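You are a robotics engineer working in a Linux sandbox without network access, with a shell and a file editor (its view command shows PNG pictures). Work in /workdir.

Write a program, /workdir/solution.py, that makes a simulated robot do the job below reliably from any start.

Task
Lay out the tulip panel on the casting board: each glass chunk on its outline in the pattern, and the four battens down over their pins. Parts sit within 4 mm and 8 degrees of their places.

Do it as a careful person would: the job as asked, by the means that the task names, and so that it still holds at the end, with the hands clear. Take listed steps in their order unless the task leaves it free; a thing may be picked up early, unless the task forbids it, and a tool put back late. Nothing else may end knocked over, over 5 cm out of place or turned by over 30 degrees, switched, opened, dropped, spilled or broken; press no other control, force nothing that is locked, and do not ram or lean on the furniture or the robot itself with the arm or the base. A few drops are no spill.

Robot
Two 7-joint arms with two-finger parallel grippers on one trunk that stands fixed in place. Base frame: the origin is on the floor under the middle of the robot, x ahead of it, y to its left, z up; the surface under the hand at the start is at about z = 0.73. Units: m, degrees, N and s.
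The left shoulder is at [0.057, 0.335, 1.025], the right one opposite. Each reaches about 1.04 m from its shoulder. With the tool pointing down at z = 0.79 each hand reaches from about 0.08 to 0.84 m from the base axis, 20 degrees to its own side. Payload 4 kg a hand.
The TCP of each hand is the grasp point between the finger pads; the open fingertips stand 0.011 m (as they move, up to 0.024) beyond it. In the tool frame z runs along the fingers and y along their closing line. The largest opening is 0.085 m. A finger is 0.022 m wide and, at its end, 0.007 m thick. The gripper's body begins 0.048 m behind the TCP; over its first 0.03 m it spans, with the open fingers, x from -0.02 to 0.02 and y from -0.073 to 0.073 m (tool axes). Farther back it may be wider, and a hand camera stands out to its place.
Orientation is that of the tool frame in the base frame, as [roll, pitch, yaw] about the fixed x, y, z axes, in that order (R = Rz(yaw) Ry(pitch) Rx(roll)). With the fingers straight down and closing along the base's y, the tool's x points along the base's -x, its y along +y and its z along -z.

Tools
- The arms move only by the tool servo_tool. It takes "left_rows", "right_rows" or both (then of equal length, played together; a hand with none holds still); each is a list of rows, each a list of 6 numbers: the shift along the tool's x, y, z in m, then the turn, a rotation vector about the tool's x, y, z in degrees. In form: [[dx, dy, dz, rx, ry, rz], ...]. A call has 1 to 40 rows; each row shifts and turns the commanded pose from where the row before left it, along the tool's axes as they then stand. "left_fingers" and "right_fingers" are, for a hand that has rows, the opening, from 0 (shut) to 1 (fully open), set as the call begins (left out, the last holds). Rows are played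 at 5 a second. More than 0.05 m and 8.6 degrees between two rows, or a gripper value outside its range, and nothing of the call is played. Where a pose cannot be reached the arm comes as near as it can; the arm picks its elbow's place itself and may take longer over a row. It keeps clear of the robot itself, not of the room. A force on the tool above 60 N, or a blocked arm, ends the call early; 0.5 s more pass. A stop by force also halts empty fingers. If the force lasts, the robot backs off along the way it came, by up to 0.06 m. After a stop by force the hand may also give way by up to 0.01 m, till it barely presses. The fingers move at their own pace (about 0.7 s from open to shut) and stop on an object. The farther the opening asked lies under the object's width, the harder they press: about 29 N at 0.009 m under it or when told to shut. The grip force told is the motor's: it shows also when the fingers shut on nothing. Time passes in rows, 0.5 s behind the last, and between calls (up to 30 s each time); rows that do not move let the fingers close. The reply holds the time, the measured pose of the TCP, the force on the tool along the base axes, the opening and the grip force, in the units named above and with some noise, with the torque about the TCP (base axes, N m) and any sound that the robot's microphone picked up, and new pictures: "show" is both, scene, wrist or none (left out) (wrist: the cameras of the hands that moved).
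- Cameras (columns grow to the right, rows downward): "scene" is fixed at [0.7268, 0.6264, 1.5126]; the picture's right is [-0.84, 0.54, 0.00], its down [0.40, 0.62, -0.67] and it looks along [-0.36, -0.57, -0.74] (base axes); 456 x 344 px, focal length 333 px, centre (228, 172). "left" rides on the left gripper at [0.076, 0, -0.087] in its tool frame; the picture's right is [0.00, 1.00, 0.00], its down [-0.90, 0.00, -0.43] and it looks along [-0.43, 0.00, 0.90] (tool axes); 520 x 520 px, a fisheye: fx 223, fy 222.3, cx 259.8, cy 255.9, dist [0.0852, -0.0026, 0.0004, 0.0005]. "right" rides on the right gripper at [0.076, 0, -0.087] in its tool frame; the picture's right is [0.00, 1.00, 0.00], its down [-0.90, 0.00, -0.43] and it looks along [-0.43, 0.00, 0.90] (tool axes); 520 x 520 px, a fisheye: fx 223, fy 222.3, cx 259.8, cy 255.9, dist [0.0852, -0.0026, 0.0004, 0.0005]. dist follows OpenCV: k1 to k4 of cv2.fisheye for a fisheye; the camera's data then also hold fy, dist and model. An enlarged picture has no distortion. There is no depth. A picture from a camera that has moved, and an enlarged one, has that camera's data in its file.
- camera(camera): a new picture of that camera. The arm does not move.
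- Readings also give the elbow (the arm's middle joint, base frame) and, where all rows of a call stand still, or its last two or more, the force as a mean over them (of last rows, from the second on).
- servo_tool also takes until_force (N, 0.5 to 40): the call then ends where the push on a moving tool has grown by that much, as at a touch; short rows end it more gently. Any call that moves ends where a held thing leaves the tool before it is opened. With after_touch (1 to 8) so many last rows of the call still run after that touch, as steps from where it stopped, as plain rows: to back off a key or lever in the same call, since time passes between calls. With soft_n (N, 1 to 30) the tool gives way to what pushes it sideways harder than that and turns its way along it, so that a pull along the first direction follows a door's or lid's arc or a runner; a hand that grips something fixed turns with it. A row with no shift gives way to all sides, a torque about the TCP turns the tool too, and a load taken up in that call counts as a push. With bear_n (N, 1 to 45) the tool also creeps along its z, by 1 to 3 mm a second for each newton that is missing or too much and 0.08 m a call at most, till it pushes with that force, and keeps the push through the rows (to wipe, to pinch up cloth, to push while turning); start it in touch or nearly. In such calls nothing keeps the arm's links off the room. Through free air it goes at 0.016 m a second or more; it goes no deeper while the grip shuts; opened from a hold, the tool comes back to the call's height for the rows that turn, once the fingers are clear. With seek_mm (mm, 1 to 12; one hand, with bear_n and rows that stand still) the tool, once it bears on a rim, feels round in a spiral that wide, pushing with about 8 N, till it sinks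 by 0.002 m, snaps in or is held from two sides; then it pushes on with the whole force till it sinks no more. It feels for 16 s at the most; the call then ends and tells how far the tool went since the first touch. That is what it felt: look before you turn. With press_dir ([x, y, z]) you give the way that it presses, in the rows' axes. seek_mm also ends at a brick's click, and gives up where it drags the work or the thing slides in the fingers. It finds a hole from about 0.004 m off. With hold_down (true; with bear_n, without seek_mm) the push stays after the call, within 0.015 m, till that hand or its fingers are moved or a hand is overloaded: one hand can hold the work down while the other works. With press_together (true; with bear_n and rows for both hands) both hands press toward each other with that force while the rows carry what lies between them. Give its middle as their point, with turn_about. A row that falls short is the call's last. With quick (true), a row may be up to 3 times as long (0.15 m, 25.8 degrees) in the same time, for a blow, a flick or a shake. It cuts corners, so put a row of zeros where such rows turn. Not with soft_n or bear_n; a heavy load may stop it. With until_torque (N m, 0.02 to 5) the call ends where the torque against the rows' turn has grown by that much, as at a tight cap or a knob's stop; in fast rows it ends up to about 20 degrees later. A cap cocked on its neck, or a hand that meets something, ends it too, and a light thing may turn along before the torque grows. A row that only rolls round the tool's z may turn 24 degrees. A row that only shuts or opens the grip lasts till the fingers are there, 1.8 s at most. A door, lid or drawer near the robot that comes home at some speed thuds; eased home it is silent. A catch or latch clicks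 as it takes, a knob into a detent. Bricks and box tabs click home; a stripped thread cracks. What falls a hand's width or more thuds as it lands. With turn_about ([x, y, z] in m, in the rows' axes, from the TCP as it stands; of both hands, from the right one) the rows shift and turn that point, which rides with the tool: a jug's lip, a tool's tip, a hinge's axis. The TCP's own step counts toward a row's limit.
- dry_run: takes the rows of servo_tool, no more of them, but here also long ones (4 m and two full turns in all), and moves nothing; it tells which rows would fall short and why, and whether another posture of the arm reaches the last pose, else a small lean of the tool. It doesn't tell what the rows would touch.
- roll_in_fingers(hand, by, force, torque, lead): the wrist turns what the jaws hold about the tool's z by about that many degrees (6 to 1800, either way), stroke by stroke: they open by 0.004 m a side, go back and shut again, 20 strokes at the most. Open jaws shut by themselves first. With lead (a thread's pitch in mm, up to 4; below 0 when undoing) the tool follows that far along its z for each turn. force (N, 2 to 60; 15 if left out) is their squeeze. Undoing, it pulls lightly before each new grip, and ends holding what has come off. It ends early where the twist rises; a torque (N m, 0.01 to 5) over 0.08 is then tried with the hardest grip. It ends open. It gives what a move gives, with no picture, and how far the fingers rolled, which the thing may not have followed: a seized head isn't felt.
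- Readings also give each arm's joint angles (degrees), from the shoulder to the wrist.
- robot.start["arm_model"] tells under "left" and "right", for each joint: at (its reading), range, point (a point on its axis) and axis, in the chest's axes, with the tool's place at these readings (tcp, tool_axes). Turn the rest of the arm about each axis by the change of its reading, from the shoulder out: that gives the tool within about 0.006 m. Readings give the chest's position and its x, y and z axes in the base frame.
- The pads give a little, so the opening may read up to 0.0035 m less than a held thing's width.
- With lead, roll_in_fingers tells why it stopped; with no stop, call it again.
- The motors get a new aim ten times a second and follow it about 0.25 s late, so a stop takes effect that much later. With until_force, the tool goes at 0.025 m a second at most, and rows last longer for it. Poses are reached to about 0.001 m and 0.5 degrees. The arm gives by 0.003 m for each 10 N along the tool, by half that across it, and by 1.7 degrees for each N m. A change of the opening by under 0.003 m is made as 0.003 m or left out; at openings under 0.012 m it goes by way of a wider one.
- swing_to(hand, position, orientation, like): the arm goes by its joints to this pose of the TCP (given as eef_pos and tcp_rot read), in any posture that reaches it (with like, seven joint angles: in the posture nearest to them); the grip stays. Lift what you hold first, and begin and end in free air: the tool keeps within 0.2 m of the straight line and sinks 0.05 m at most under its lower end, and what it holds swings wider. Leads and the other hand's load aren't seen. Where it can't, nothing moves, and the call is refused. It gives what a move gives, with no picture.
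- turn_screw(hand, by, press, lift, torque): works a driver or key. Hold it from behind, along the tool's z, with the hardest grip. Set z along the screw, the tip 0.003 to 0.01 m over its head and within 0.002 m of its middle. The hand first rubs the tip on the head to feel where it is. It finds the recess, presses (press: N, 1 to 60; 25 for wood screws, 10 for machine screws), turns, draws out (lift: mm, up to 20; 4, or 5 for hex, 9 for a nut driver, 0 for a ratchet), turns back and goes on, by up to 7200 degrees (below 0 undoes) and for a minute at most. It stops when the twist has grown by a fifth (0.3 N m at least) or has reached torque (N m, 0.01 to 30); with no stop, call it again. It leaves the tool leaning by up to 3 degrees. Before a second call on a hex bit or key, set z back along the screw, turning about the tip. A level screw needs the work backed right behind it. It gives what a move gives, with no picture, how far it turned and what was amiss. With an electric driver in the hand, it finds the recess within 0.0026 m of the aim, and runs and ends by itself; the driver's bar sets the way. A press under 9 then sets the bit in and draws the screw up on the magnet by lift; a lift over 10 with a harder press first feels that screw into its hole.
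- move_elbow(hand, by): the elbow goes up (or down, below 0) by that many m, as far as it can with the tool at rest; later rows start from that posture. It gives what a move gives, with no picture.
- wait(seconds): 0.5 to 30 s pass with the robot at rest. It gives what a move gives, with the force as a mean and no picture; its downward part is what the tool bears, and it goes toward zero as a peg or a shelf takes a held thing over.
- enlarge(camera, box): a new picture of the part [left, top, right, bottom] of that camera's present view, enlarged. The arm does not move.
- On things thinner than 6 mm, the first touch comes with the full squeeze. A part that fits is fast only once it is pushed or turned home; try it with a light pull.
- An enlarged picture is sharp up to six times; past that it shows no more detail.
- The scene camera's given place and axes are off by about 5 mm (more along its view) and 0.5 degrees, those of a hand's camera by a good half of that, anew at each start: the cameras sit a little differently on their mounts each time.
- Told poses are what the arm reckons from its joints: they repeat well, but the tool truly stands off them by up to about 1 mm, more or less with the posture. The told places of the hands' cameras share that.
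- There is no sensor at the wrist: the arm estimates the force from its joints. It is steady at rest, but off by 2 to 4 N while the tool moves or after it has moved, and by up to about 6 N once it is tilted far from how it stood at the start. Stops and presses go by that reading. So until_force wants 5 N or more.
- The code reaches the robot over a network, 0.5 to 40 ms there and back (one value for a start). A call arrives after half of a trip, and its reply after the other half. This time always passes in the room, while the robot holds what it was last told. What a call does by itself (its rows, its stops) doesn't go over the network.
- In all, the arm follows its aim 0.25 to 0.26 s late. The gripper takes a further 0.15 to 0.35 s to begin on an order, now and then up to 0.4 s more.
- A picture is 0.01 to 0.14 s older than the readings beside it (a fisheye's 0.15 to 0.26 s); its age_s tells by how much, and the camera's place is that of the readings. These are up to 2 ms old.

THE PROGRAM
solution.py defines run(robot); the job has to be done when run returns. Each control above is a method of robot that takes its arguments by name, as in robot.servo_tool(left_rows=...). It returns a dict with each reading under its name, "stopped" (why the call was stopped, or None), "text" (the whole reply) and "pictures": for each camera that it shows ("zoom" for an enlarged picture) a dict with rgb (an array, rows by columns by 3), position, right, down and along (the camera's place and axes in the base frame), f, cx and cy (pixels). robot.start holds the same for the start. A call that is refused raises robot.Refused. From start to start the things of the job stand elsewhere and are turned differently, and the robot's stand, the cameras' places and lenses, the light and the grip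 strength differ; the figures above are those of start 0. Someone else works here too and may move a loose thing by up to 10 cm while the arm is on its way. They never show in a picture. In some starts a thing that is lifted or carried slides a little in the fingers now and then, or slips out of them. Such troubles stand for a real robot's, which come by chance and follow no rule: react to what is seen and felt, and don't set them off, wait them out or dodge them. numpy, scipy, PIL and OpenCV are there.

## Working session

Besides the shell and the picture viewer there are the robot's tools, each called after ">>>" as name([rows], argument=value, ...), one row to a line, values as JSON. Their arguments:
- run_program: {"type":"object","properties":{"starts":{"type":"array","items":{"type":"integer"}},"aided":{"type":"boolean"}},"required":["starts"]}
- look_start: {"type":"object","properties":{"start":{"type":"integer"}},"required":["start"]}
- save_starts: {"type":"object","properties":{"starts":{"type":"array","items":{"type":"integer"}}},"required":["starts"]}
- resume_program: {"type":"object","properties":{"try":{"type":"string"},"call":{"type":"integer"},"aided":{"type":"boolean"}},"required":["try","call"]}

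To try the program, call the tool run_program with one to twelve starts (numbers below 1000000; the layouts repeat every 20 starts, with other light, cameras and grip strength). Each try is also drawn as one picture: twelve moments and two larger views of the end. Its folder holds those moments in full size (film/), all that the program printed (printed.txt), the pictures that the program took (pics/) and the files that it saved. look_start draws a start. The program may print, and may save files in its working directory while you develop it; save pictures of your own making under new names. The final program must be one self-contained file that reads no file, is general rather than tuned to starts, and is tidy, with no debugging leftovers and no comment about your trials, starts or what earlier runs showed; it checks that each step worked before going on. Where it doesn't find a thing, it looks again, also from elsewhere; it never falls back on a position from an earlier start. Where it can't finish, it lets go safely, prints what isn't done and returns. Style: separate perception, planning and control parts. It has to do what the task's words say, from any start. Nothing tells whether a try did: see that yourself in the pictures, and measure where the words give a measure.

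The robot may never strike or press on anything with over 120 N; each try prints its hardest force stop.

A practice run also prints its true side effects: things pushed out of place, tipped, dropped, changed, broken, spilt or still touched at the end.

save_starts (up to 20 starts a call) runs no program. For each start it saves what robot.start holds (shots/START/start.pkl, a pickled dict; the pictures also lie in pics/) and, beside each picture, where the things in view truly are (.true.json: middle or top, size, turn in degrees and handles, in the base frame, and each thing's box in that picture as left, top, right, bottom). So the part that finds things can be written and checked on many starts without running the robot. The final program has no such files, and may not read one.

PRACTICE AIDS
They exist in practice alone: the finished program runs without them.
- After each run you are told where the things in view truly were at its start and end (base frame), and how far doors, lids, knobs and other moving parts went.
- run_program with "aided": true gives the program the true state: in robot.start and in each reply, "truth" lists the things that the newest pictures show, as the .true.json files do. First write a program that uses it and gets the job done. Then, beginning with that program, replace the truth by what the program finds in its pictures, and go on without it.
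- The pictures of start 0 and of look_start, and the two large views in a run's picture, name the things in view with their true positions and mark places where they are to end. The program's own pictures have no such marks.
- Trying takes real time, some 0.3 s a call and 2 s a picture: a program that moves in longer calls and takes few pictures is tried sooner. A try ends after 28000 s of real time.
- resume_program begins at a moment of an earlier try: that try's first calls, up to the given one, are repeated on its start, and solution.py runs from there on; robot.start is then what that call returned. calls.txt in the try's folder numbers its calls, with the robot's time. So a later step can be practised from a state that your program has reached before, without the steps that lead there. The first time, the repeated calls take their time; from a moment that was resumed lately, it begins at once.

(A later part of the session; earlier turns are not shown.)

```bash
cd /workdir; cat src/c_plate.py src/c_track.py src/d_motion.py
```

```text
# ---- The casting board ----------------------------------------------------------------

WORK_AREA = np.array([(0.12, -0.80), (0.95, 0.70)])
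NEAR_TRACK, WIDE_TRACK = np.array([5, 3, 2, 1.2]) * MM, np.array([12, 8, 4, 2, 1.2, 1.2]) * MM


def search_board(view):
    """The rough pose of the board, from matching its print in all turns."""
    step = 4 * MM

    def features(rgb):
        rgb = cv2.GaussianBlur(rgb.astype(np.float32), (0, 0), 1.0) + 10
        total = rgb.sum(2)
        return np.dstack([(rgb[..., 0] - rgb[..., 1]) / total, (rgb[..., 2] - rgb[..., 1]) / total,
                          0.08 * np.log(total)])

    grid = level_grid(*WORK_AREA, step, TABLE_Z + BOARD_HEIGHT)
    seen = features(sample(view.rgb, view.project(grid)))
    half = 30
    best = (-1.0, None)
    for yaw in np.arange(0, 360, 5) * DEG:
        drawn = np.full((2 * half + 1, 2 * half + 1, 3), 222, np.uint8)
        for colour, outline in OUTLINES.items():
            corners = carry(pose(rotvec=UP * yaw), at_height(outline, 0))[:, :2] * MM / step + half
            cv2.fillConvexPoly(drawn, np.round(corners * 16).astype(np.int32),
                               PRINT_COLOURS[colour], cv2.LINE_AA, 4)
        match = cv2.matchTemplate(seen, features(drawn)[3:-3, 3:-3], cv2.TM_CCOEFF_NORMED)
        row, column = np.unravel_index(match.argmax(), match.shape)
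        if match[row, column] > best[0]:
            best = (match[row, column], pose(grid[row + half - 3, column + half - 3], UP * yaw))
    return best[1]


def board_marks():
    """Points on the printed lines and on the rim of the board, with their outward normals."""
    printed = [along_polygon(np.array(o) * MM, 5 * MM, 3.5 * MM) for o in OUTLINES.values()]
    rim = along_polygon(BOARD.outline - np.sign(BOARD.outline) * BOARD_BEVEL, 5 * MM, 8 * MM)
    points, normals = (at_height(np.vstack([m[k] for m in printed + [rim]]), 0) for k in (0, 1))
    return points, normals, np.arange(len(points)) >= len(points) - len(rim[0])


MARK_POINTS, MARK_NORMALS, MARK_ON_RIM = board_marks()


def board_edges(riders, covers, board, view, reach):
    """The board's print and far rims, and the edges of its riders: (kind, pose on it) pairs."""
    solids, covers = [(kind.solid, board @ lies) for kind, lies in riders], [*covers, *view.load]
    spots, normals = carry(board, MARK_POINTS), MARK_NORMALS @ board[:3, :3].T
    rays = unit(spots - view.eye)
    usable = view.shows(spots, [*solids, *covers, *pins(board)]) & (rays[:, 2] < -0.45)
    across = unit(np.cross(rays, np.cross(UP, normals)))
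    on_far_rim = MARK_ON_RIM & ((rays * normals).sum(1) > 0)

    def brightness(pixels):
        return 2 * np.log(sample(view.rgb, pixels).max(-1) + np.float32(20))

    trust = np.ones(len(spots))
    found = [find_edges(view, spots[used], across[used], trust[used], reach, brightness, is_line)
             for used, is_line in ((usable & ~MARK_ON_RIM, True), (usable & on_far_rim, False))]
    for i, (kind, lies) in enumerate(riders):
        edges = part_edges(kind, [*solids[:i], *solids[i + 1:], *covers], board @ lies, view, reach)
        found.append(edges._replace(trust=0.3 * edges.trust))
    return Edges(*map(np.concatenate, zip(*found)))


def track_board(board, views, riders, covers, reaches, freedom=LEVEL):
    """The board's pose, from a guess that is within the first reach; or None."""
    edges_of = partial(board_edges, riders, covers)
    board = fit_pose(edges_of, board, 0.1, views, reaches, freedom)
    checks = [checked_edges(edges_of, board, view) for view in views]
    is_seen = all(hits.sum() > 0.4 * (edges.trust.sum() + 10) for edges, hits in checks)
    return board if is_seen else None


def paper_white(view, board):
    """The colour of the bare paper in this view, scaled to a mean of 1."""
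    spots = carry(board, along_polygon(rectangle(0.226, 0.176), 5 * MM)[0] @ np.eye(2, 3))
    colours = sample(view.rgb, view.project(spots[view.shows(spots)])).astype(float)
    white = np.median(colours / np.maximum(colours.mean(1, keepdims=True), 1), axis=0)
    return white / white.mean()


def fit_mount(views, boards):
    """The camera's error on its mount and the board's pose, from sightings in several postures.

    Gives None if the sightings don't agree.
    """
    in_camera = np.array([inverse(view.pose) @ board for view, board in zip(views, boards)])
    told = np.array([view.told for view in views])

    def unpack(x):
        board = pose([*boards[0][:2, 3] + x[6:8] * MM, TABLE_Z + BOARD_HEIGHT + x[8] * MM],
                     UP * (yaw_of(boards[0]) + x[9] * DEG))
        return pose(x[:3] * MM, x[3:6] * DEG), board

    def misses(x):
        mount, board = unpack(x)
        error = inverse(told @ mount) @ board @ inverse(in_camera)
        return np.r_[error[:, :3, 3].ravel() / (0.4 * MM), rotvec_of(error).ravel() / (0.1 * DEG),
                     x[:3] / 3, x[3:6] / 0.4, x[8] / 0.7]

    fit = least_squares(misses, np.zeros(10), loss="soft_l1", f_scale=2)
    return unpack(fit.x) if np.abs(fit.fun).max() < 8 else None


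# ---- What is known of the table -------------------------------------------------------

@dataclass(eq=False)
class Part:
    """One of the panel's parts, where it was last known to lie, and whether it still does."""
    kind: Kind
    lies: np.ndarray = None
    is_there: bool = False
    tries: int = 0
    drags: int = 0
    passed_over: int = 0

    @property
    def centre(self):
        return self.lies[:3, 3]


class Bench:
    """The board's pose and the parts' poses, kept up to date from pictures."""

    def __init__(self):
        self.board = pose()
        # Long parts are looked for first, since a piece of one may pass for a shorter part.
        self.parts = [Part(kind) for kind in BATTENS[::-1] + CHUNKS for _ in kind.places]
        self.level_spots = []  # Poses on the floor, off the board, where a part has lain flat.

    def present(self, but=None):
        return [part for part in self.parts if part.is_there and part is not but]

    def others(self, part):
        return [(other.kind.solid, other.lies) for other in self.present(part)]

    def obstacles(self, *but):
        """The other parts; one that was lost from sight may still be where it last lay."""
        return [(part.kind.solid, part.lies) for part in self.parts
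                if part not in but and part.lies is not None]

    def neighbours(self, part, lies):
        """The others that would be within a finger's room of the part at this pose."""
        return [other for other in self.present(part)
                if gap([(part.kind.solid, lies)], [(other.kind.solid, other.lies)]) < 18 * MM]

    def homes(self, part):
        """The poses in which the part may end; not those that its twin has taken."""
        kind = part.kind
        twins = [other.lies for other in self.present(part) if other.kind is kind]
        return np.concatenate([home @ kind.symmetries for home in self.board @ kind.places
                               if not any(kind.is_near(t, home, 6 * MM, 9 * DEG) for t in twins)])

    def is_home(self, part, distance, angle):
        return part.is_there and any(part.kind.is_near(part.lies, home, distance, angle)
                                     for home in self.board @ part.kind.places)

    def sight_board(self, guess, views, reaches, freedom=LEVEL, unsure=None):
        """The board's pose near a guess, or None. The parts on it help, but for the unsure one."""
        riders = [(part.kind, inverse(self.board) @ part.lies) for part in self.present(unsure)
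                  if is_over(self.board, part.centre)]
        covers = [(unsure.kind.solid, unsure.lies)] if unsure and unsure.is_there else []
        for view in views:
            view.board = guess
        return track_board(guess, views, riders, covers, reaches, freedom)

    def move_board(self, board):
        """Take a new pose of the board; what lies on it has moved with it."""
        for part in self.parts:
            if part.lies is not None and is_over(self.board, part.centre):
                part.lies = board @ inverse(self.board) @ part.lies
        self.board = board

    def shows_board_unmoved(self, view):
        board = self.sight_board(self.board, [view], NEAR_TRACK)
        return board is not None and np.linalg.norm(
            carry(board, PIN_FEET) - carry(self.board, PIN_FEET), axis=1).max() < 3 * MM

    def shows_unmoved(self, part, view):
        covers = self.others(part)
        lies = fit_part(part.kind, part.lies, [view], covers, FINE, LEVEL)
        return (part.kind.is_near(lies, part.lies, 3 * MM, 6 * DEG)
                and agreement(part.kind, lies, [view], covers) > THERE)

    def locate(self, part, views, centre, reach):
        """Take the part's likeliest pose within reach of the centre; gives its score."""
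        covers = self.others(part)
        found = [find_part(part.kind, views, centre[:2] - reach, centre[:2] + reach, covers)]
        if part.lies is not None and np.linalg.norm(part.centre - centre) < reach:
            found.append(settle(part.kind, part.lies, views, covers))
        score, lies = max(found, key=lambda item: item[0])
        self._take(part, score, lies)
        return score

    def revise(self, views, centre, reach, but=None):
        """Measure the parts near the centre anew, and look round for those that have moved."""
        near = [part for part in self.present(but) if np.linalg.norm(part.centre - centre) < reach
                and in_sight(part.kind, part.lies, views) > 1.5]
        for part in near:
            self._take(part, *settle(part.kind, part.lies, views, self.others(part)))
        for part in near:
            if not part.is_there:
                self.locate(part, views, part.centre, 0.1 + part.kind.radius)

    def _take(self, part, score, lies):
        part.is_there = score > THERE
        if part.is_there:
            part.lies = lies
            spot = pose(part.centre - UP * part.kind.height / 2, UP * yaw_of(lies))
            is_new = all(np.linalg.norm((spot - old)[:3, 3]) > 15 * MM for old in self.level_spots)
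            if is_new and part.kind.tilt(lies) < DEG and not is_over(self.board, part.centre):
                self.level_spots.append(spot)


# ======================================================================================
# Planning
# ======================================================================================

# ---- Ways for the arms ----------------------------------------------------------------

POINTING_DOWN = pose(rotvec=(0, np.pi, 0))
EASY_POSTURE = np.array([0, 25, 0, 90, 0, 65, 0]) * DEG
JOINT_MARGINS = np.array([5, 5, 5, 5, 5, 5, 6]) * DEG
LEAST_ELBOW_BEND, MOST_ELBOW_SWING = 22 * DEG, 85 * DEG


def heading_and_lean(tool):
    """Split a tool's orientation into a turn about the vertical and a lean that turns with it."""
    turn = Rotation.from_matrix((tool @ POINTING_DOWN.T)[:3, :3])
    heading = wrapped(2 * np.arctan2(*turn.as_quat()[2:]))
    return heading, (Rotation.from_rotvec(-UP * heading) * turn).as_rotvec()


def route(start, goal, step=35 * MM, long_way=False):
    """The tool's poses, row by row, on a straight way. A load level at both ends stays so."""
    (heading, lean), (goal_heading, goal_lean) = heading_and_lean(start), heading_and_lean(goal)
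    twist = wrapped(goal_heading - heading)
    if long_way:
        twist -= np.copysign(2 * np.pi, twist)
    shift = goal[:3, 3] - start[:3, 3]
    turn = abs(twist) + np.linalg.norm(goal_lean - lean)
    count = int(max(np.linalg.norm(shift) / step, turn / (8 * DEG))) + 1
    share = np.arange(1, count + 1)[:, None] / count
    return (pose(start[:3, 3] + share * shift, UP * (heading + share * twist))
            @ pose(rotvec=lean + share * (goal_lean - lean)) @ POINTING_DOWN)


def route_by(start, *legs):
    """The tool's poses along straight legs, each given as (goal, length of a row)."""
    starts = [start, *(goal for goal, _ in legs)]
    return np.concatenate([route(begin, *leg) for begin, leg in zip(starts, legs)])


def viewpoint(chain, target, heading, distance):
    """A tool pose in the arm's reach from which its camera looks straight at the target; or None.

    The tool is upright and has the given heading, as nearly as the arm allows.
    """
    sideways = unit(np.cross(UP, target - chain.shoulder))
    for lean, twist in product((0, 14, -14, 28, -28), (0, 25, -25)):
        tool = pose(rotvec=sideways * lean * DEG) @ pose(rotvec=UP * (heading + twist * DEG))
        tool = tool @ POINTING_DOWN
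        tool = shifted(tool, target - carry(tool @ CAMERA_ON_TOOL, UP[None] * distance)[0])
        if chain.posture_for(tool) is not None:
            return tool
    return None


class Chain:
    """An arm's joints, for foreseeing what the robot's controller will do with them."""

    def __init__(self, model, chest):
        self.modelled_at = np.radians(model["at"])
        self.points = carry(chest, np.array(model["point"]))
        self.axes = unit(np.array(model["axis"])) @ chest[:3, :3].T
        self.tool = chest @ frame(model["tcp"], *model["tool_axes"][:2])
        self.least, self.most = np.radians(model["range"]).T + [JOINT_MARGINS, -JOINT_MARGINS]
        self.least[3] = LEAST_ELBOW_BEND
        self.shoulder, elbow, wrist = self.points[1:6:2]
        self.hand_length = np.linalg.norm(self.tool[:3, 3] - wrist)
        self.arm_length = np.linalg.norm(elbow - self.shoulder) + np.linalg.norm(wrist - elbow)
        self.easy_tool = self.forward(EASY_POSTURE)[0]

    def forward(self, joints):
        """The tool's pose and its Jacobian."""
        turns = pose(rotvec=self.axes * (joints - self.modelled_at)[:, None])
        turns[:, :3, 3] = self.points - np.einsum("nij,nj->ni", turns[:, :3, :3], self.points)
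        links = np.array(list(accumulate(turns, np.matmul)))
        tool = links[-1] @ self.tool
        axes = np.einsum("nij,nj->ni", links[:, :3, :3], self.axes)
        points = np.einsum("nij,nj->ni", links[:, :3, :3], self.points) + links[:, :3, 3]
        return tool, np.hstack([np.cross(axes, tool[:3, 3] - points), axes]).T

    def follow(self, joints, path):
        """The posture after the path, by least joint motion; None where a joint would run out."""
        least, most = np.minimum(self.least, joints - DEG), np.maximum(self.most, joints + DEG)
        for goal in [*path, path[-1], path[-1]]:
            tool, jacobian = self.forward(joints)
            error = np.r_[goal[:3, 3] - tool[:3, 3], rotvec_of(goal @ inverse(tool))]
            joints = joints + np.linalg.pinv(jacobian) @ error
            if (joints < least).any() or (joints > most).any():
                return None
        return joints if np.linalg.norm(error) < 2 * MM else None

    def way_to(self, joints, start, goal):
        """The path of least strain, turning either way round, and the posture after it."""
        best = (np.inf, None, None)
        for long_way in (False, True):
            path = route(start, goal, long_way=long_way)
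            ends = self.follow(joints, path) if len(path) * 2 * DEG < best[0] else None
            if ends is not None and abs(ends[2]) < MOST_ELBOW_SWING:
                strain = len(path) * 2 * DEG + abs(ends[2]) + 0.2 * abs(ends[6])
                best = min(best, (strain, path, ends), key=lambda way: way[0])
        return best[1:]

    def may_reach(self, tools):
        """A quick test of the wrist's distance alone."""
        wrists = tools[..., :3, 3] - self.hand_length * tools[..., :3, 2]
        distance = np.linalg.norm(wrists - self.shoulder, axis=-1)
        return (distance > 0.3 * self.arm_length) & (distance < 0.98 * self.arm_length)

    def posture_for(self, *goals):
        """An easy posture at the last of the tool poses, by way of the others; or None."""
        joints = EASY_POSTURE if self.may_reach(np.array(goals)).all() else None
        for start, goal in zip([self.easy_tool, *goals], goals):
            if joints is not None:
                joints = self.way_to(joints, start, goal)[1]
        return joints
```

```bash
cd /workdir; cat src/e_plan.py
```

```text
# ---- Ways to hold a part --------------------------------------------------------------

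WIDEST_HOLD = 50 * MM
GRIP_DEPTHS = np.array([6, 8, 10, 13, 16, 20]) * MM
LEAST_PATCH, FULL_PATCH = 80 * MM ** 2, 280 * MM ** 2


def facing_cells(solid, faces, tool):
    """Where two faces lie opposite each other: square millimetres of the tool's middle plane."""
    cells = level_grid((-139.5 * MM,) * 2, (0.14, 0.14), MM, 0).reshape(-1, 3)[:, [0, 2, 1]]
    for normal, offset in zip(solid.normals[faces], solid.offsets[faces]):
        points = carry(tool, cells)
        on_face = points + np.outer(offset - points @ normal, normal)
        cells = cells[solid.distance(on_face[:, None]) < 1e-6]
    return cells


def holds_from(kind, faces, square):
    """Holds on two opposite faces, with the tool pitched from `square`: (pose, width, cost)s."""
    width, across = kind.solid.offsets[faces] @ [(1, 0.5), (1, -0.5)]
    cells = facing_cells(kind.solid, faces, square)
    for pitch in pose(rotvec=np.arange(0, 360, 15)[:, None] * (0, DEG, 0)):
        x, _, z = carry(inverse(pitch), cells).T
        for along in np.arange(-9, 10) * max(kind.radius / 14, 4 * MM):
            in_line = np.abs(x - along) < PAD_WIDTH / 2
            for tip in z[in_line].min(initial=1) - MM / 2 + GRIP_DEPTHS:
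                patch = cells[in_line & (z < tip)]
                area = len(patch) * MM ** 2
                if area > LEAST_PATCH:
                    lever = np.linalg.norm(patch.mean(0)) / min(0.5 * kind.radius, 22 * MM)
                    cost = 3 * max(0, 1 - area / FULL_PATCH) ** 2 + lever ** 2
                    hold = square @ pitch @ pose((along, across, tip - tip_reach(width)))
                    yield hold, width, cost


@cache
def holds_of(kind):
    """All sound holds on a part: the tool's poses in its frame, the widths and the costs."""
    normals, found = kind.solid.normals, []
    pairs = [list(faces) for faces in permutations(range(len(normals)), 2)
             if normals[faces[0]] @ normals[faces[1]] < -0.999
             and kind.solid.offsets[list(faces)].sum() < WIDEST_HOLD]
    for faces in pairs:
        closing = normals[faces[0]] - normals[faces[1]]
        square_on = kind.lengthwise if 0 in faces else UP
        found += holds_from(kind, faces, frame((0, 0, 0), np.cross(closing, square_on), closing))
    holds, widths, costs = map(np.array, zip(*found))
    roomy = gap([(PALM, holds)], [(kind.solid, pose())]) > 5 * MM
    return holds[roomy], widths[roomy], costs[roomy]


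# ---- Moves ----------------------------------------------------------------------------

LEAST_SPARE, MOST_SPARE = 1.25 * MM, 7 * MM
OVERLAP = 2 * MM  # By as much as this, parts that only touch may seem to overlap.
MOST_LEAN = 52 * DEG
HOVER = 72 * MM
STAND_OFF = 140 * MM
LONGEST_DRAG = (30 * MM, 30 * DEG)
MEETING_PLACE = np.array([0.45, 0, TABLE_Z + 0.11])


@dataclass
class Grip:
    """A hand's hold on a part, and how far its fingers open round it."""
    hand: str
    hold: np.ndarray
    width: float
    opening: float


@dataclass
class Move:
    """How a part is taken and put down; `meeting` is its pose if it changes hands on the way."""
    take: Grip
    put: Grip
    goal: np.ndarray
    meeting: np.ndarray = None


def backed(tools, distance):
    return tools @ pose((0, 0, -distance))


def strain(chain, tools):
    """What it costs an arm to lean and to stretch to these tool poses."""
    lean = np.arccos(np.clip(-tools[..., 2, 2], -1, 1))
    far = np.linalg.norm(tools[..., :2, 3] - chain.shoulder[:2], axis=-1)
    is_possible = (lean < MOST_LEAN) & chain.may_reach(tools)
    return np.where(is_possible, (lean / (25 * DEG)) ** 2 + far, np.inf)


def crowding(room, least, ample):
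    return np.where(room > least, np.maximum(0, 1 - room / ample) ** 2, np.inf)


def ranked(costs, most):
    """The indices of the least of the finite costs, the least first."""
    order = np.argsort(costs, axis=None)[:min(np.isfinite(costs).sum(), most)]
    return np.array(np.unravel_index(order, costs.shape))


def cheapest(costs, surcharge, build, batch_size=250, most=4000):
    """What `build` makes of the cheapest option that it accepts; None if it accepts none.

    Options are indices into `costs`. The `surcharge` is dear to work out, so it is asked for in
    batches and only as long as an option may still win.
    """
    options = ranked(costs, most)
    least, best = np.inf, None
    for first in range(0, options.shape[1], batch_size):
        batch = tuple(options[:, first:first + batch_size])
        if costs[batch][0] >= least:
            break
        totals = costs[batch] + surcharge(*batch)
        for i in np.argsort(totals):
            built = build(*(index[i] for index in batch)) if totals[i] < least else None
            if built is not None:
                least, best = totals[i], built
    return best


class Planner:
    """Plans the moves of one part among the other parts, which are (solid, pose) pairs."""

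    def __init__(self, kind, parts, board, chains):
        self.kind, self.board, self.chains = kind, board, chains
        self.parts, self.things = parts, parts + pins(board)
        self.holds, self.widths, self.costs = holds_of(kind)
        self.out_of_reach = set()

    def free(self, goals, margin=-OVERLAP, things=()):
        """Those of the goals at which the part would be clear of the others and of these things."""
        room = gap([(self.kind.solid, goals)], [*self.parts, *things])
        return goals[np.broadcast_to(room > margin, len(goals))]

    def parking(self, spots, near, rests):
        """Free poses for the part, lying in one of these ways on the spots nearest to a point."""
        spots = sorted(spots, key=lambda spot: np.linalg.norm(spot[:3, 3] - near))
        turns = pose(rotvec=np.arange(0, 360, 30)[:, None] * DEG * UP)
        goals = [spot @ turn @ rest for spot, turn, rest in product(spots, turns, rests)]
        return self.free(np.reshape(goals, (-1, 4, 4)), 12 * MM, [(BOARD, self.board)])[:48]

    def floors(self, lies=None):
        """What may be under the fingers. A tilted part lies across an edge, which it bridges."""
        under = pose(UP * (TABLE_Z + TRAY_HEIGHT))
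        if lies is not None:
            normals = self.kind.solid.normals @ lies[:3, :3].T
            face = normals[:, 2].argmin()
            if normals[face, 2] > -np.cos(4 * DEG):
                side = np.cross(normals[face], UP)
                under = frame(lies[:3, 3] + normals[face] * self.kind.solid.offsets[face],
                              side, np.cross(side, normals[face]))
        return [(SLAB, pose(UP * TABLE_Z)), (SLAB, under), (BOARD, self.board)]

    def fit_in(self, tools, widths, floors, least):
        """What the lack of room round and under the hand costs, and the room round it."""
        spots = tools[..., :3, 3].reshape(-1, 3)
        near = [(solid, lies) for solid, lies in self.things
                if solid.distance(carry(inverse(lies), spots)) < 0.1]
        room = gap(gripper(tools, widths), near)
        spare = np.clip(room / 2, LEAST_SPARE, MOST_SPARE)
        above = gap(gripper(tools, widths) + gripper(tools, widths + 2 * spare, ()), floors)
        return (8 * crowding(room, least, 6 * MM) + 1.5 * crowding(above, 2 * MM, 5.5 * MM)), room

    def taking(self, lies, index):
        """The cost of taking the part by these holds, and how far the fingers open for that."""
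        widths = self.widths[index]
        cost, room = self.fit_in(lies @ self.holds[index], widths, self.floors(lies), MM)
        return (cost + 3 * crowding(room, MM, 14 * MM),
                widths + 2 * np.clip(room / 2, LEAST_SPARE, MOST_SPARE))

    def putting(self, tools, widths):
        """The cost of letting the part go at these tool poses, and how far the fingers open."""
        cost, room = self.fit_in(tools, widths, self.floors(), 0)
        return cost, widths + 2 * np.clip(room / 2 - 2 * MM, LEAST_SPARE, 4 * MM)

    def grip_to_take(self, hand, lies, index):
        return Grip(hand, self.holds[index], self.widths[index], float(self.taking(lies, index)[1]))

    def grip_to_put(self, hand, goal, index):
        hold, width = self.holds[index], self.widths[index]
        return Grip(hand, hold, width, float(self.putting(goal @ hold, width)[1]))

    def nearest_hands(self, lies):
        return sorted(HANDS, key=lambda h: np.linalg.norm(self.chains[h].shoulder - lies[:3, 3]))

    def reaches(self, hand, *stops):
        """Whether the arm gets to each of the (tool pose, distance) stops from that far back."""
        for tool, distance in stops:
            key = (hand, distance, *(tool[:3] * (10, 10, 10, 20)).round().ravel())
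            way = backed(tool, distance), tool, shifted(tool, UP * HOVER)
            if key in self.out_of_reach or self.chains[hand].posture_for(*way) is None:
                self.out_of_reach.add(key)
                return False
        return True

    def move(self, lies, goals):
        """The best move of the part from where it lies to one of the goals; or None."""
        move = self.one_handed(lies, goals)
        if move is None and self.kind.tilt(lies) > 30 * DEG:
            return self.two_handed(lies, goals)
        return move

    def has_room(self, lies):
        """Whether the part, with a hand round it, fits in at this pose."""
        return self.one_handed(lies, self.free(lies[None])) is not None

    def one_handed(self, lies, goals):
        """The best move that one hand can make alone; or None."""
        turns = 0.1 * angle_between(lies, goals)[:, None]
        costs = self.costs + turns + [strain(self.chains[hand], lies @ self.holds)
                                      + strain(self.chains[hand], goals[:, None] @ self.holds)
                                      for hand in HANDS]

        def surcharge(_, goal, index):
            return (self.taking(lies, index)[0]
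                    + self.putting(goals[goal] @ self.holds[index], self.widths[index])[0])

        def build(side, goal, index):
            hand, goal, hold = HANDS[side], goals[goal], self.holds[index]
            if self.reaches(hand, (lies @ hold, HOVER), (goal @ hold, 0)):
                return Move(self.grip_to_take(hand, lies, index),
                            self.grip_to_put(hand, goal, index), goal)
            return None

        return cheapest(costs, surcharge, build)

    def putting_down(self, grip, goals):
        """The best move of a part that is already held to one of the goals; or None."""
        tools = goals @ grip.hold

        def surcharge(goal):
            return self.putting(tools[goal], np.full(len(goal), grip.width))[0]

        def build(goal):
            if self.reaches(grip.hand, (tools[goal], 0)):
                opening = float(self.putting(tools[goal], grip.width)[1])
                return Move(grip, replace(grip, opening=opening), goals[goal])
            return None

        return cheapest(strain(self.chains[grip.hand], tools), surcharge, build)

    def dragging(self, lies, goals):
        """A move in which the fingertips slide a flat-lying part to a goal close by; or None."""
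        kind, opening = self.kind, 0.6 * self.kind.radius
        top = UP * (kind.height / 2 + tip_reach(opening))
        holds = [frame(top, np.cross(UP, closing), closing)
                 for closing in (kind.lengthwise, -kind.lengthwise)]
        for goal, hand, hold in product(goals, self.nearest_hands(lies), holds):
            shift, turn = (goal - lies)[:3, 3], angle_between(lies, goal)
            if (kind.tilt(lies) < DEG and abs(shift[2]) < MM
                    and np.less((np.linalg.norm(shift), turn), LONGEST_DRAG).all()):
                tools = route(lies @ hold, goal @ hold, 2 * MM)
                pieces = [(kind.solid, tools @ inverse(hold)), *gripper(tools, opening)]
                if (gap(pieces, self.things).min() > -OVERLAP
                        and self.reaches(hand, (lies @ hold, HOVER), (goal @ hold, 0))):
                    return Move(*[Grip(hand, hold, opening, opening)] * 2, goal)
        return None

    def two_handed(self, lies, goals):
        """The best move in which the part is turned over by changing hands in the air; or None."""
        for giver, taker in permutations(self.nearest_hands(lies)):
            taking = self.costs + strain(self.chains[giver], lies @ self.holds)
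            putting = self.costs + strain(self.chains[taker], goals[:, None] @ self.holds)
            (first,), (goal, second) = ranked(taking, 1500), ranked(putting, 1500)
            if len(first) and len(second):
                costs = np.add.outer(
                    taking[first] + self.taking(lies, first)[0], putting[goal, second]
                    + self.putting(goals[goal] @ self.holds[second], self.widths[second])[0])
                move = self._hand_over(lies, (giver, first), (taker, second), goals[goal], costs)
                if move is not None:
                    return move
        return None

    def _hand_over(self, lies, giving, taking, goals, costs):
        """The cheapest pair of the two hands' holds in which they keep clear of each other."""
        (giver, first), (taker, second) = giving, taking
        a, b = self.holds[first, None], self.holds[None, second]
        lengthwise = np.cross(a[..., :3, 1], b[..., :3, 1])
        apart, wrists_apart = (((backed(a, back)[..., :3, 3] - backed(b, back)[..., :3, 3])
                                * lengthwise).sum(-1) for back in (0, 0.1))
        promising = (np.abs(apart) > PAD_WIDTH + 4 * MM) & (wrists_apart * np.sign(apart) > 40 * MM)

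        def hand(index):
            return gripper(self.holds[index], self.widths[index] + 2 * MOST_SPARE)

        def surcharge(i, j):
            return 3 * crowding(gap(hand(first[i]), hand(second[j])), 3 * MM, 8 * MM)

        def build(i, j):
            take, put = self.holds[first[i]], self.holds[second[j]]
            if (self.reaches(giver, (lies @ take, HOVER))
                    and self.reaches(taker, (goals[j] @ put, 0))):
                for meeting in meetings(lies, take, put, giver):
                    if (self.reaches(giver, (meeting @ take, STAND_OFF))
                            and self.reaches(taker, (meeting @ put, STAND_OFF))):
                        return Move(self.grip_to_take(giver, lies, first[i]),
                                    self.grip_to_put(taker, goals[j], second[j]), goals[j], meeting)
            return None

        return cheapest(np.where(promising, costs, np.inf), surcharge, build, most=20000)


def meetings(lies, take, put, giver):
    """Poses of a part in the air at which the two hands lean alike, each from its own side."""
    held = frame((0, 0, 0), take[:3, 2] - put[:3, 2], take[:3, 2] + put[:3, 2])
    inward = -1 if giver == "left" else 1
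    for share, angle in product((0.4, 0.7, 1), np.array([0, 30, -30, 60, -60]) * DEG):
        place = MEETING_PLACE + (1 - share) * (lies[:3, 3] - MEETING_PLACE) * (1, 1, 0)
        yield frame(place, (np.sin(angle), inward * np.cos(angle), 0), -UP) @ inverse(held)
```

```bash
cd /workdir; cat src/f_control.py
```

```text
# ======================================================================================
# Control
# ======================================================================================

SAFE_Z = TABLE_Z + 60 * MM
SWING_Z = TABLE_Z + 0.22
TOUCH_FORCE, SEATING_FORCE, DRAGGING_FORCE = 8, 14, 7


class Trouble(Exception):
    """A step did not go as planned. The job answers by looking again and planning anew."""


class Hand:
    """One arm with its gripper and its camera."""

    def __init__(self, robot, name):
        self.robot, self.name = robot, name
        start = robot.start
        chest = frame(start["chest position"], *start["chest axes"][:2])
        self.chain = Chain(start["arm_model"][name], chest)
        self.camera = Camera()
        self.side = 1 if name == "left" else -1
        self.part = self.grip = None  # What the hand holds, and how.
        self._read(start)

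    def _read(self, reply):
        turn = Rotation.from_euler("xyz", reply[f"{self.name}_tcp_rot"], degrees=True)
        self.tool = pose(reply[f"{self.name}_eef_pos"], turn.as_rotvec())
        self.joints = np.radians(reply[f"{self.name}_joint angles"])
        self.width = reply[f"{self.name}_grip_width"]
        if self.part is not None and self.width < self.grip.width - 5 * MM:
            part, self.part = self.part, None
            part.lies = laid_flat(part.kind, self.held_pose, LEVELS[1:2])
            raise Trouble(f"the {part.kind.name} slipped out of the fingers")

    def _call(self, control, **arguments):
        try:
            reply = control(**arguments)
        except self.robot.Refused as refusal:
            raise Trouble(f"a move of the {self.name} arm was refused: {refusal}") from None
        self._read(reply)
        return reply["stopped"]

    @property
    def heading(self):
        return heading_and_lean(self.tool)[0]

    @property
    def held_pose(self):
        return self.tool @ inverse(self.grip.hold)

    def load(self, tools):
        """What the hand holds, as a list of (solid, pose), with the tool at these poses."""
        return [(self.part.kind.solid, tools @ inverse(self.grip.hold))] if self.part else []

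    def lifted(self, tools):
        """The tool poses, raised till the hand and its load clear all that lies on the table.

        A long load is carried higher, since it may droop in the fingers.
        """
        droop = 0.25 * max(0, self.part.kind.radius - 50 * MM) if self.part else 0
        pieces = gripper(tools, self.width) + gripper(tools, 0.0, ()) + self.load(tools)
        return shifted(tools, np.maximum(0, SAFE_Z + droop - lowest(pieces))[..., None] * UP)

    def is_at(self, goal, within=3 * MM):
        return (np.linalg.norm(goal[:3, 3] - self.tool[:3, 3]) < within
                and angle_between(goal, self.tool) < 2 * DEG)

    # ---- Through free air

    def play(self, path, opening=None, **options):
        """Send the tool along the poses; gives the reason if the robot stopped early."""
        steps = inverse(np.array([self.tool, *path[:-1]])) @ path
        rows = np.hstack([steps[:, :3, 3], rotvec_of(steps) / DEG]).round(6).tolist()
        if opening is not None:
            options[f"{self.name}_fingers"] = float(np.clip(opening / FULL_OPENING, 0, 1))
        for first in range(0, len(rows), 40):
            options[f"{self.name}_rows"] = rows[first:first + 40]
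            if stopped := self._call(self.robot.servo_tool, **options):
                return stopped
        return None

    def open_to(self, opening):
        self.play([self.tool], opening)

    def rise(self):
        top = self.lifted(self.tool)
        if not self.is_at(top):
            self.play(route(self.tool, top, 15 * MM))

    def back_off(self, distance):
        self.play(route(self.tool, backed(self.tool, distance), 15 * MM))

    def travel(self, goal, opening=None):
        """Rise clear of the work and go to the goal, or to the lowest safe place above it."""
        self.rise()
        goal = self.lifted(goal)
        for is_last_try in False, False, True:
            path, _ = self.chain.way_to(self.joints, self.tool, goal)
            if path is None or is_last_try:
                self._swing_towards(goal)
                path = route(self.tool, goal)
            stopped = self.play([*self.lifted(path), goal], opening)
            if self.is_at(goal):
                return
            if stopped and "force" in stopped:
                break
        raise Trouble(f"the {self.name} hand did not get there: {stopped}")

    def _swing_towards(self, goal):
        """Rise, and take an easy posture above the goal, or as near to that as there is one."""
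        height = SWING_Z + (0 if self.part is None else self.part.kind.radius / 2)
        start = shifted(self.tool, UP * max(0, height - self.tool[2, 3]))
        above = shifted(goal, UP * max(0, height - goal[2, 3]))
        for share in 0, 0.3, 0.6, 1:
            end = shifted(above, share * (self.chain.easy_tool - above)[:3, 3] * (1, 1, 0))
            posture = self.chain.posture_for(goal, end)
            if posture is not None:
                self.play(route(self.tool, start))
                turn = Rotation.from_matrix(end[:3, :3]).as_euler("xyz", degrees=True)
                self._call(self.robot.swing_to, hand=self.name, position=end[:3, 3].tolist(),
                           orientation=turn.tolist(), like=np.degrees(posture).tolist())
                return
        raise Trouble(f"the {self.name} hand can't get there")

    def rest(self):
        """Withdraw to the arm's own side, clear of the work and of the other arm."""
        place = np.array([0.38, 0.52 * self.side, TABLE_Z + 0.3])
        if np.linalg.norm(self.tool[:3, 3] - place) > 30 * MM:
            heading = self.heading if abs(self.heading) > 60 * DEG else np.pi
            self.travel(pose(place, UP * heading) @ POINTING_DOWN)

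    # ---- By feel

    def take(self, part, grip, lies):
        """From straight behind it, feel the way to the grip on the part, and shut the fingers."""
        tool = lies @ grip.hold
        distance = np.linalg.norm(tool[:3, 3] - self.tool[:3, 3])
        path = route_by(self.tool, (backed(tool, 0.7 * distance), 10 * MM),
                        (tool, 4 * MM), (tool, MM))
        self.play(path, until_force=TOUCH_FORCE)
        if self.is_at(tool, 2 * MM):
            self.open_to(0)
            if -4 * MM < self.width - grip.width < 2 * MM:
                missed = (inverse(tool) @ self.tool)[:3, 3] * (1, 0, 1)
                self.part, self.grip = part, replace(grip, hold=grip.hold @ pose(missed))
                part.is_there = False
                return
            self.open_to(grip.opening)
        self.back_off(distance)
        raise Trouble(f"the {self.name} hand did not get hold of the {part.kind.name}")

    def height_above(self, goal):
        return self.held_pose[2, 3] - goal[2, 3]

    def lower(self, goal, aside=np.zeros(3), force=TOUCH_FORCE):
        """Feel down till the load bears. Till just above the pins it keeps `aside` of its goal."""
        tool = goal @ self.grip.hold
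        above, below = (shifted(tool, UP * height) for height in (PIN_HEIGHT + 4 * MM, -4 * MM))
        path = route_by(self.tool, (self.lifted(shifted(tool, aside)), 10 * MM),
                        (shifted(above, aside), 5 * MM), (above, 2 * MM), (above, MM),
                        (below, 1.6 * MM))
        self.play(path, until_force=force)

    def seek(self):
        """Feel round, while bearing down, till the load sinks over its pins."""
        down = (-self.tool[2, :3]).tolist()
        self.play([self.tool], bear_n=SEATING_FORCE, seek_mm=5, press_dir=down)

    def let_go(self, opening):
        self.part = None
        self.open_to(opening)

    def drag(self, start, goal):
        """Feel down to the top of a part, and slide it along under the fingertips."""
        above, below = (shifted(start, UP * height) for height in (4 * MM, -4 * MM))
        self.play(route_by(self.tool, (above, 5 * MM), (below, MM)), until_force=TOUCH_FORCE)
        sunk = UP * (self.tool - start)[2, 3]
        if abs(sunk[2]) < 3 * MM:
            end = shifted(goal, sunk)
            self.play(route_by(self.tool, (end, MM), (end, MM)), bear_n=DRAGGING_FORCE)
        self.rise()

    # ---- The camera

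    def look(self, half_size=None):
        """A new picture: the middle of the camera's view enlarged, or all of it."""
        if half_size is None:
            picture = self.robot.camera(camera=self.name)["pictures"][self.name]
        else:
            part = [260 - half_size, 256 - half_size, 260 + half_size, 256 + half_size]
            picture = self.robot.enlarge(camera=self.name, box=part)["pictures"]["zoom"]
        # Moves go by the tool's told pose, so the camera's place is reckoned from that as well.
        picture = {**picture, "position": (self.tool @ CAMERA_ON_TOOL)[:3, 3]}
        hand = gripper(self.tool, self.width, [PALM])
        return View(picture, self.camera, hand, self.load(self.tool))
```

```bash
cd /workdir; cat src/g_job.py
```

```text
# ======================================================================================
# The job
# ======================================================================================

GOOD, FAIR, ALLOWED = (2.5 * MM, 4.5 * DEG), (3.1 * MM, 6 * DEG), (4 * MM, 8 * DEG)
MOST_TRIES, MOST_DRAGS = 8, 4
SURVEY_REACH = 0.24
LONG_SIDES, ENDS = np.array([(90, -90), (0, 180)]) * DEG
TROUBLES = (Trouble, ValueError, cv2.error)  # A computation may fail on an odd picture, too.


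@contextmanager
def reported():
    """Tell of a trouble and carry on."""
    try:
        yield
    except TROUBLES as trouble:
        print(f"Trouble: {trouble}.")


class Job:
    """Lays out the panel: looks, plans one move, makes it, and checks it."""

    def __init__(self, robot):
        self.robot = robot
        self.hands = {name: Hand(robot, name) for name in HANDS}
        self.chains = {name: hand.chain for name, hand in self.hands.items()}
        self.bench = Bench()
        self.bearer = None  # The hand whose camera took the last bearing on the board.

    def use(self, name):
        """The named hand, with the other one out of its way."""
        for other in self.hands.values():
            if other.name != name:
                other.rest()
        return self.hands[name]

    def hand_for(self, point):
        """The hand on the point's side; near the middle, the one that is already at work there."""
        return self.use(min(self.hands.values(), key=lambda hand: (
            -hand.side * point[1] + 0.8 * min(np.linalg.norm(hand.tool[:3, 3] - point), 0.6))).name)

    # ---- Looking

    def look(self, hand, half_size=None):
        view = hand.look(half_size)
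        view.board = self.bench.board
        return view

    def look_at(self, hand, target, headings, distance, half_size):
        """Views of the target from those of the headings that the arm can take."""
        views, headings = [], list(headings)
        while headings:
            heading = min(headings, key=lambda h: abs(wrapped(h - hand.heading)))
            headings.remove(heading)
            tool = viewpoint(hand.chain, target, heading, distance)
            if tool is not None:
                with reported():
                    hand.travel(tool, FULL_OPENING if hand.part is None else None)
                    views.append(self.look(hand, half_size))
        return views

    def board_guesses(self, hand):
        """Where the board may be: where it was, then where its print is made out from high up."""
        yield self.bench.board
        for x, y, heading in (*self.bench.board[:2, 3], 180), (0.45, -0.1, 90), (0.45, 0.1, -90):
            for view in self.look_at(hand, np.array([x, y, TABLE_Z]), [heading * DEG], 0.34, 190):
                yield search_board(view)

    def calibrate(self, hand):
        """Learn how the hand's camera sits and what it takes for white, from views of the board."""
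        bench = self.bench
        for guess in self.board_guesses(hand):
            sightings = []
            for heading in np.array([45, 135, -135, -45]) * DEG * hand.side:
                aside = 40 * MM * np.array([np.cos(2 * heading + 1), np.sin(3 * heading), 0])
                for view in self.look_at(hand, guess[:3, 3] + aside, [heading], 0.24, 165):
                    board = bench.sight_board(guess, [view], WIDE_TRACK, FREE)
                    if board is None:
                        board = bench.sight_board(search_board(view), [view], WIDE_TRACK, FREE)
                    if board is not None:
                        sightings.append((view, board))
            if len(sightings) >= 3 and (fit := fit_mount(*zip(*sightings))):
                hand.camera.mount, bench.board = fit
                whites = [paper_white(view, bench.board) for view, _ in sightings]
                hand.camera.white = np.median(whites, axis=0)
                return
        raise Trouble("the casting board was not found")

    def take_bearing(self, hand, views, guess=None, reaches=NEAR_TRACK, unsure=None):
        """Bring the board's pose up to date from these views; whether they showed it."""
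        if len(views) < 2:
            return False
        guess = self.bench.board if guess is None else guess
        board = self.bench.sight_board(guess, views, reaches, unsure=unsure)
        if board is not None:
            self.bench.move_board(board)
            self.bearer = hand
        for view in views:
            view.board = self.bench.board
        return board is not None

    def look_over_board(self, hand, sides=LONG_SIDES):
        """Views of the whole board from these sides, with a new bearing taken from them."""
        for guess in self.board_guesses(hand):
            views = self.look_at(hand, guess[:3, 3], yaw_of(guess) + sides, 0.26, 140)
            for reaches in NEAR_TRACK, WIDE_TRACK:
                if self.take_bearing(hand, views, guess, reaches):
                    return views
        raise Trouble("the casting board was not found")

    def inspect(self):
        """Measure the board anew, and all that lies on it."""
        hand = self.hand_for(self.bench.board[:3, 3])
        views = self.look_over_board(hand, np.r_[LONG_SIDES, ENDS])
        self.bench.revise(views, self.bench.board[:3, 3], 0.16)

    def survey(self, centre):
        """Look over a stretch of the table from three sides, also for the missing parts."""
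        centre = np.r_[centre[:2], LEVELS[1]]
        hand = self.hand_for(centre)
        views = self.look_at(hand, centre, np.array([60, 180, -60]) * DEG, 0.31, 140)
        if is_over(self.bench.board, centre) and not self.take_bearing(hand, views):
            self.inspect()
        if len(views) > 1:
            self.bench.revise(views, centre, 0.7 * SURVEY_REACH)
            for part in self.bench.parts:
                if not part.is_there:
                    self.bench.locate(part, views, centre, SURVEY_REACH)

    def search(self, part):
        """Survey where the part was last seen, then farther and farther off, till it is found."""
        near = self.bench.board[:3, 3] if part.lies is None else part.centre
        spots = level_grid((0.32, -0.48), (0.7, 0.5), 0.24, LEVELS[1]).reshape(-1, 3)
        for centre in [near, *sorted(spots, key=lambda spot: np.linalg.norm(spot - near))]:
            self.survey(centre)
            if part.is_there:
                return
        part.tries = MOST_TRIES
        raise Trouble(f"the {part.kind.name} was not found")

    def measure(self, part):
        """Look closely at where the part should be, and at its neighbours; whether it is there.

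        Views from both long sides do if it plainly lies flat; else its ends are viewed, too.
        """
        kind, centre = part.kind, part.centre
        is_on_board = is_over(self.bench.board, centre)
        lengthwise = part.lies[:3, :3] @ kind.lengthwise
        distance = (0.19 if is_on_board else 0.16) + 0.55 * kind.radius
        half_size = 140 if is_on_board or kind.is_batten else 115
        hand, views = self.hand_for(centre), []
        for sides in LONG_SIDES, ENDS:
            headings = np.arctan2(lengthwise[1], lengthwise[0]) + sides
            views += self.look_at(hand, centre, headings, distance, half_size)
            if len(views) > 1:
                if is_on_board and not self.take_bearing(hand, views, unsure=part):
                    self.look_over_board(hand)
                score = self.bench.locate(part, views, centre, 0.06 + kind.radius)
                if part.is_there and np.linalg.norm(part.centre - centre) > 30 * MM:
                    return False
                if score > PLAINLY_THERE and kind.tilt(part.lies) < DEG:
                    break
        if len(views) > 1:
            self.bench.revise(views, centre, 0.09, but=part)
        return len(views) > 1 and part.is_there

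    def study(self, part):
        """Measure the part closely, wherever it may have got to."""
        for _ in range(4):
            if part.lies is not None and self.measure(part):
                return
            if not part.is_there:
                self.search(part)
        raise Trouble(f"the {part.kind.name} could not be measured")

    # ---- Moving parts

    def planner(self, part, without=()):
        bench = self.bench
        return Planner(part.kind, bench.obstacles(part, *without), bench.board, self.chains)

    def pick(self, part, grip):
        """Take the part. If a look from above or at the grip leaves a doubt, measure it again."""
        kind, lies = part.kind, part.lies
        hand, hover = self.use(grip.hand), backed(lies @ grip.hold, HOVER)
        hand.travel(hover, grip.opening)
        if self.bench.shows_unmoved(part, self.look(hand, None if kind.is_batten else 130)):
            hand.take(part, grip, lies)
            if is_held_as_meant(kind, self.look(hand)):
                return
            self.set_down(hand, grip.opening)
            hand.back_off(HOVER)
        self.study(part)
        if not kind.is_near(part.lies, lies, 2 * MM, 3 * DEG):
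            raise Trouble(f"the {kind.name} is no longer where it was")
        self.use(grip.hand).travel(hover, grip.opening)
        hand.take(part, grip, lies)

    def hand_over(self, move):
        """Pass the part from one hand to the other, which takes it by two other faces."""
        giver, taker = self.hands[move.take.hand], self.hands[move.put.hand]
        giver.travel(move.meeting @ giver.grip.hold)
        opening = move.put.width + 2 * MOST_SPARE
        taker.travel(backed(giver.held_pose @ move.put.hold, STAND_OFF), opening)
        taker.take(giver.part, replace(move.put, opening=opening), giver.held_pose)
        giver.let_go(move.take.width + 2 * MOST_SPARE)
        giver.back_off(STAND_OFF)
        giver.rest()

    def fetch(self, part, move):
        """Get the part into the hand that is to put it down."""
        self.pick(part, move.take)
        if move.meeting is not None:
            self.hand_over(move)

    def set_down(self, hand, opening):
        """Let go; the part is then taken to lie where the hand had it."""
        hand.part.lies, hand.part.is_there = hand.held_pose, True
        hand.let_go(opening)

    def hover_over_board(self, hand, place):
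        """Bring the load over a place on the board, and see that neither of them has shifted."""
        hand.travel(self.bench.board @ place @ hand.grip.hold)
        view, kind = self.look(hand), hand.part.kind
        if kind.is_batten:
            hand.grip = replace(hand.grip, hold=pose(-slide_in_hand(kind, view)) @ hand.grip.hold)
        if not self.bench.shows_board_unmoved(view):
            self.look_over_board(hand)
            if hand.part is None:
                raise Trouble(f"the {kind.name} was lost on the way")
            hand.travel(self.bench.board @ place @ hand.grip.hold)

    def put_home(self, hand, place, opening):
        """Lower the load onto its place on the board; a batten has to go down over its pins."""
        kind = hand.part.kind
        self.hover_over_board(hand, place)
        goal = self.bench.board @ place
        if kind.is_batten:
            outward = unit((goal - self.bench.board)[:3, 3] * (1, 1, 0))
            hand.lower(goal, 2.5 * MM * outward, SEATING_FORCE)
            if hand.height_above(goal) > PIN_HEIGHT / 2:
                hand.seek()
        else:
            hand.lower(goal)
        if hand.height_above(goal) > PIN_HEIGHT / 2:
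            raise Trouble(f"the {kind.name} would not go down in its place")
        self.set_down(hand, opening)

    def put_aside(self, hand, move):
        hand.travel(move.goal @ hand.grip.hold)
        hand.lower(move.goal)
        self.set_down(hand, move.put.opening)

    def empty_hands(self):
        """Put down whatever a hand still holds: at a free spot, or else where it came from."""
        for name, hand in self.hands.items():
            if hand.part is not None:
                self.use(name).rise()
                planner, upright = self.planner(hand.part), hand.part.kind.rests[:1]
                goals = planner.parking(self.bench.level_spots, hand.tool[:3, 3], upright)
                self.put_aside(hand, planner.putting_down(hand.grip, goals)
                               or Move(hand.grip, hand.grip, hand.part.lies))

    def carry_home(self, part, move):
        place, hand = inverse(self.bench.board) @ move.goal, self.hands[move.put.hand]
        if part.kind.is_batten and self.bearer is not hand:
            self.look_over_board(self.use(hand.name))
        self.fetch(part, move)
        self.put_home(hand, place, move.put.opening)

    def drag_home(self, part, move):
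        hand, hold = self.use(move.take.hand), move.take.hold
        part.drags += 1
        hand.travel(part.lies @ hold, move.take.opening)
        hand.drag(part.lies @ hold, move.goal @ hold)

    def park(self, part):
        """Move the part to a free spot, if there is a way: upright, or else onto a side."""
        self.study(part)
        planner, kind = self.planner(part), part.kind
        is_upside_down = kind.tilt(part.lies) > 120 * DEG
        on_sides = [rest for rest in kind.rests if is_upside_down and abs(rest[2, 2]) < 0.5]
        for rests in kind.rests[:1], on_sides:
            goals = planner.parking(self.bench.level_spots, MEETING_PLACE, rests)
            if move := planner.move(part.lies, goals):
                self.fetch(part, move)
                self.put_aside(self.hands[move.put.hand], move)
                return True
        return False

    def in_the_way(self, part, lies):
        """The fewest neighbours without which there is room to hold the part at this pose."""
        near = self.bench.neighbours(part, lies)
        groups = (group for count in range(3) for group in combinations(near, count))
        return next((group for group in groups if self.planner(part, group).has_room(lies)), ())

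    def make_way(self, part):
        """Park what hinders the part, once that has had its own turn; or else the part itself."""
        hindrances = (self.in_the_way(part, part.lies)
                      + self.in_the_way(part, self.bench.homes(part)[0]))
        if hindrances and not part.passed_over or not any(map(self.park, hindrances or [part])):
            part.passed_over += 1
            raise Trouble(f"no way was found to move the {part.kind.name}")

    def lay(self, part):
        """Bring the part home, making way for it if need be, and look at the outcome."""
        self.study(part)
        for _ in range(3):
            if self.is_done(part):
                return
            planner = self.planner(part)
            homes = planner.free(self.bench.homes(part))
            if part.drags < MOST_DRAGS and (move := planner.dragging(part.lies, homes)):
                self.drag_home(part, move)
            elif move := planner.move(part.lies, homes):
                self.carry_home(part, move)
            else:
                self.make_way(part)
            self.study(part)
            if move:
                return

    # ---- The whole

    def prepare(self):
        self.bench.board = search_board(View(self.robot.start["pictures"]["scene"], Camera()))
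        for name in HANDS[::-1]:
            self.calibrate(self.use(name))
            self.survey(self.bench.board[:3, 3] + (0, 0.3 * self.hands[name].side, 0))

    def is_done(self, part):
        """Whether the part lies well enough. Less will do if it has proved hard to place."""
        return self.bench.is_home(part, *(GOOD if part.tries < 4 else FAIR))

    def next_part(self, kinds):
        """First what is missing, then what lies astray on the board, then the kinds in order."""
        def rank(part):
            if not part.is_there:
                return (0,)
            if is_over(self.bench.board, part.centre):
                return 1, part.passed_over, -part.centre[2]
            return 2, part.kind.is_batten, part.passed_over, kinds.index(part.kind)

        due = [part for part in self.bench.parts if part.tries < MOST_TRIES
               and (not part.is_there or part.kind in kinds and not self.is_done(part))]
        return min(due, default=None, key=rank)

    def attend_to(self, part):
        """Lay the part, or find it if it is missing. After a trouble, look round that spot."""
        part.tries += 1
        try:
            self.empty_hands()
            (self.lay if part.is_there else self.study)(part)
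        except TROUBLES as trouble:
            print(f"Trouble: {trouble}.")
            spot = min((hand.tool[:3, 3] for hand in self.hands.values()), key=lambda at: at[2])
            with reported():
                self.empty_hands()
                self.survey(spot)

    def lay_all(self, kinds):
        """Work till an inspection of the board finds nothing more to do."""
        while self.next_part(kinds) is not None:
            while (part := self.next_part(kinds)) is not None:
                self.attend_to(part)
            with reported():
                self.empty_hands()
                self.inspect()

    def withdraw(self):
        with reported():
            self.empty_hands()
        for hand in self.hands.values():
            with reported():
                hand.rest()


def run(robot):
    job = Job(robot)
    with reported():
        job.prepare()
        job.lay_all(CHUNKS)
        job.lay_all(CHUNKS + BATTENS)
    job.withdraw()
    left = [part.kind.name for part in job.bench.parts if not job.bench.is_home(part, *ALLOWED)]
    print(f"Not done: {', '.join(left)}." if left else "The panel is laid out.")
```

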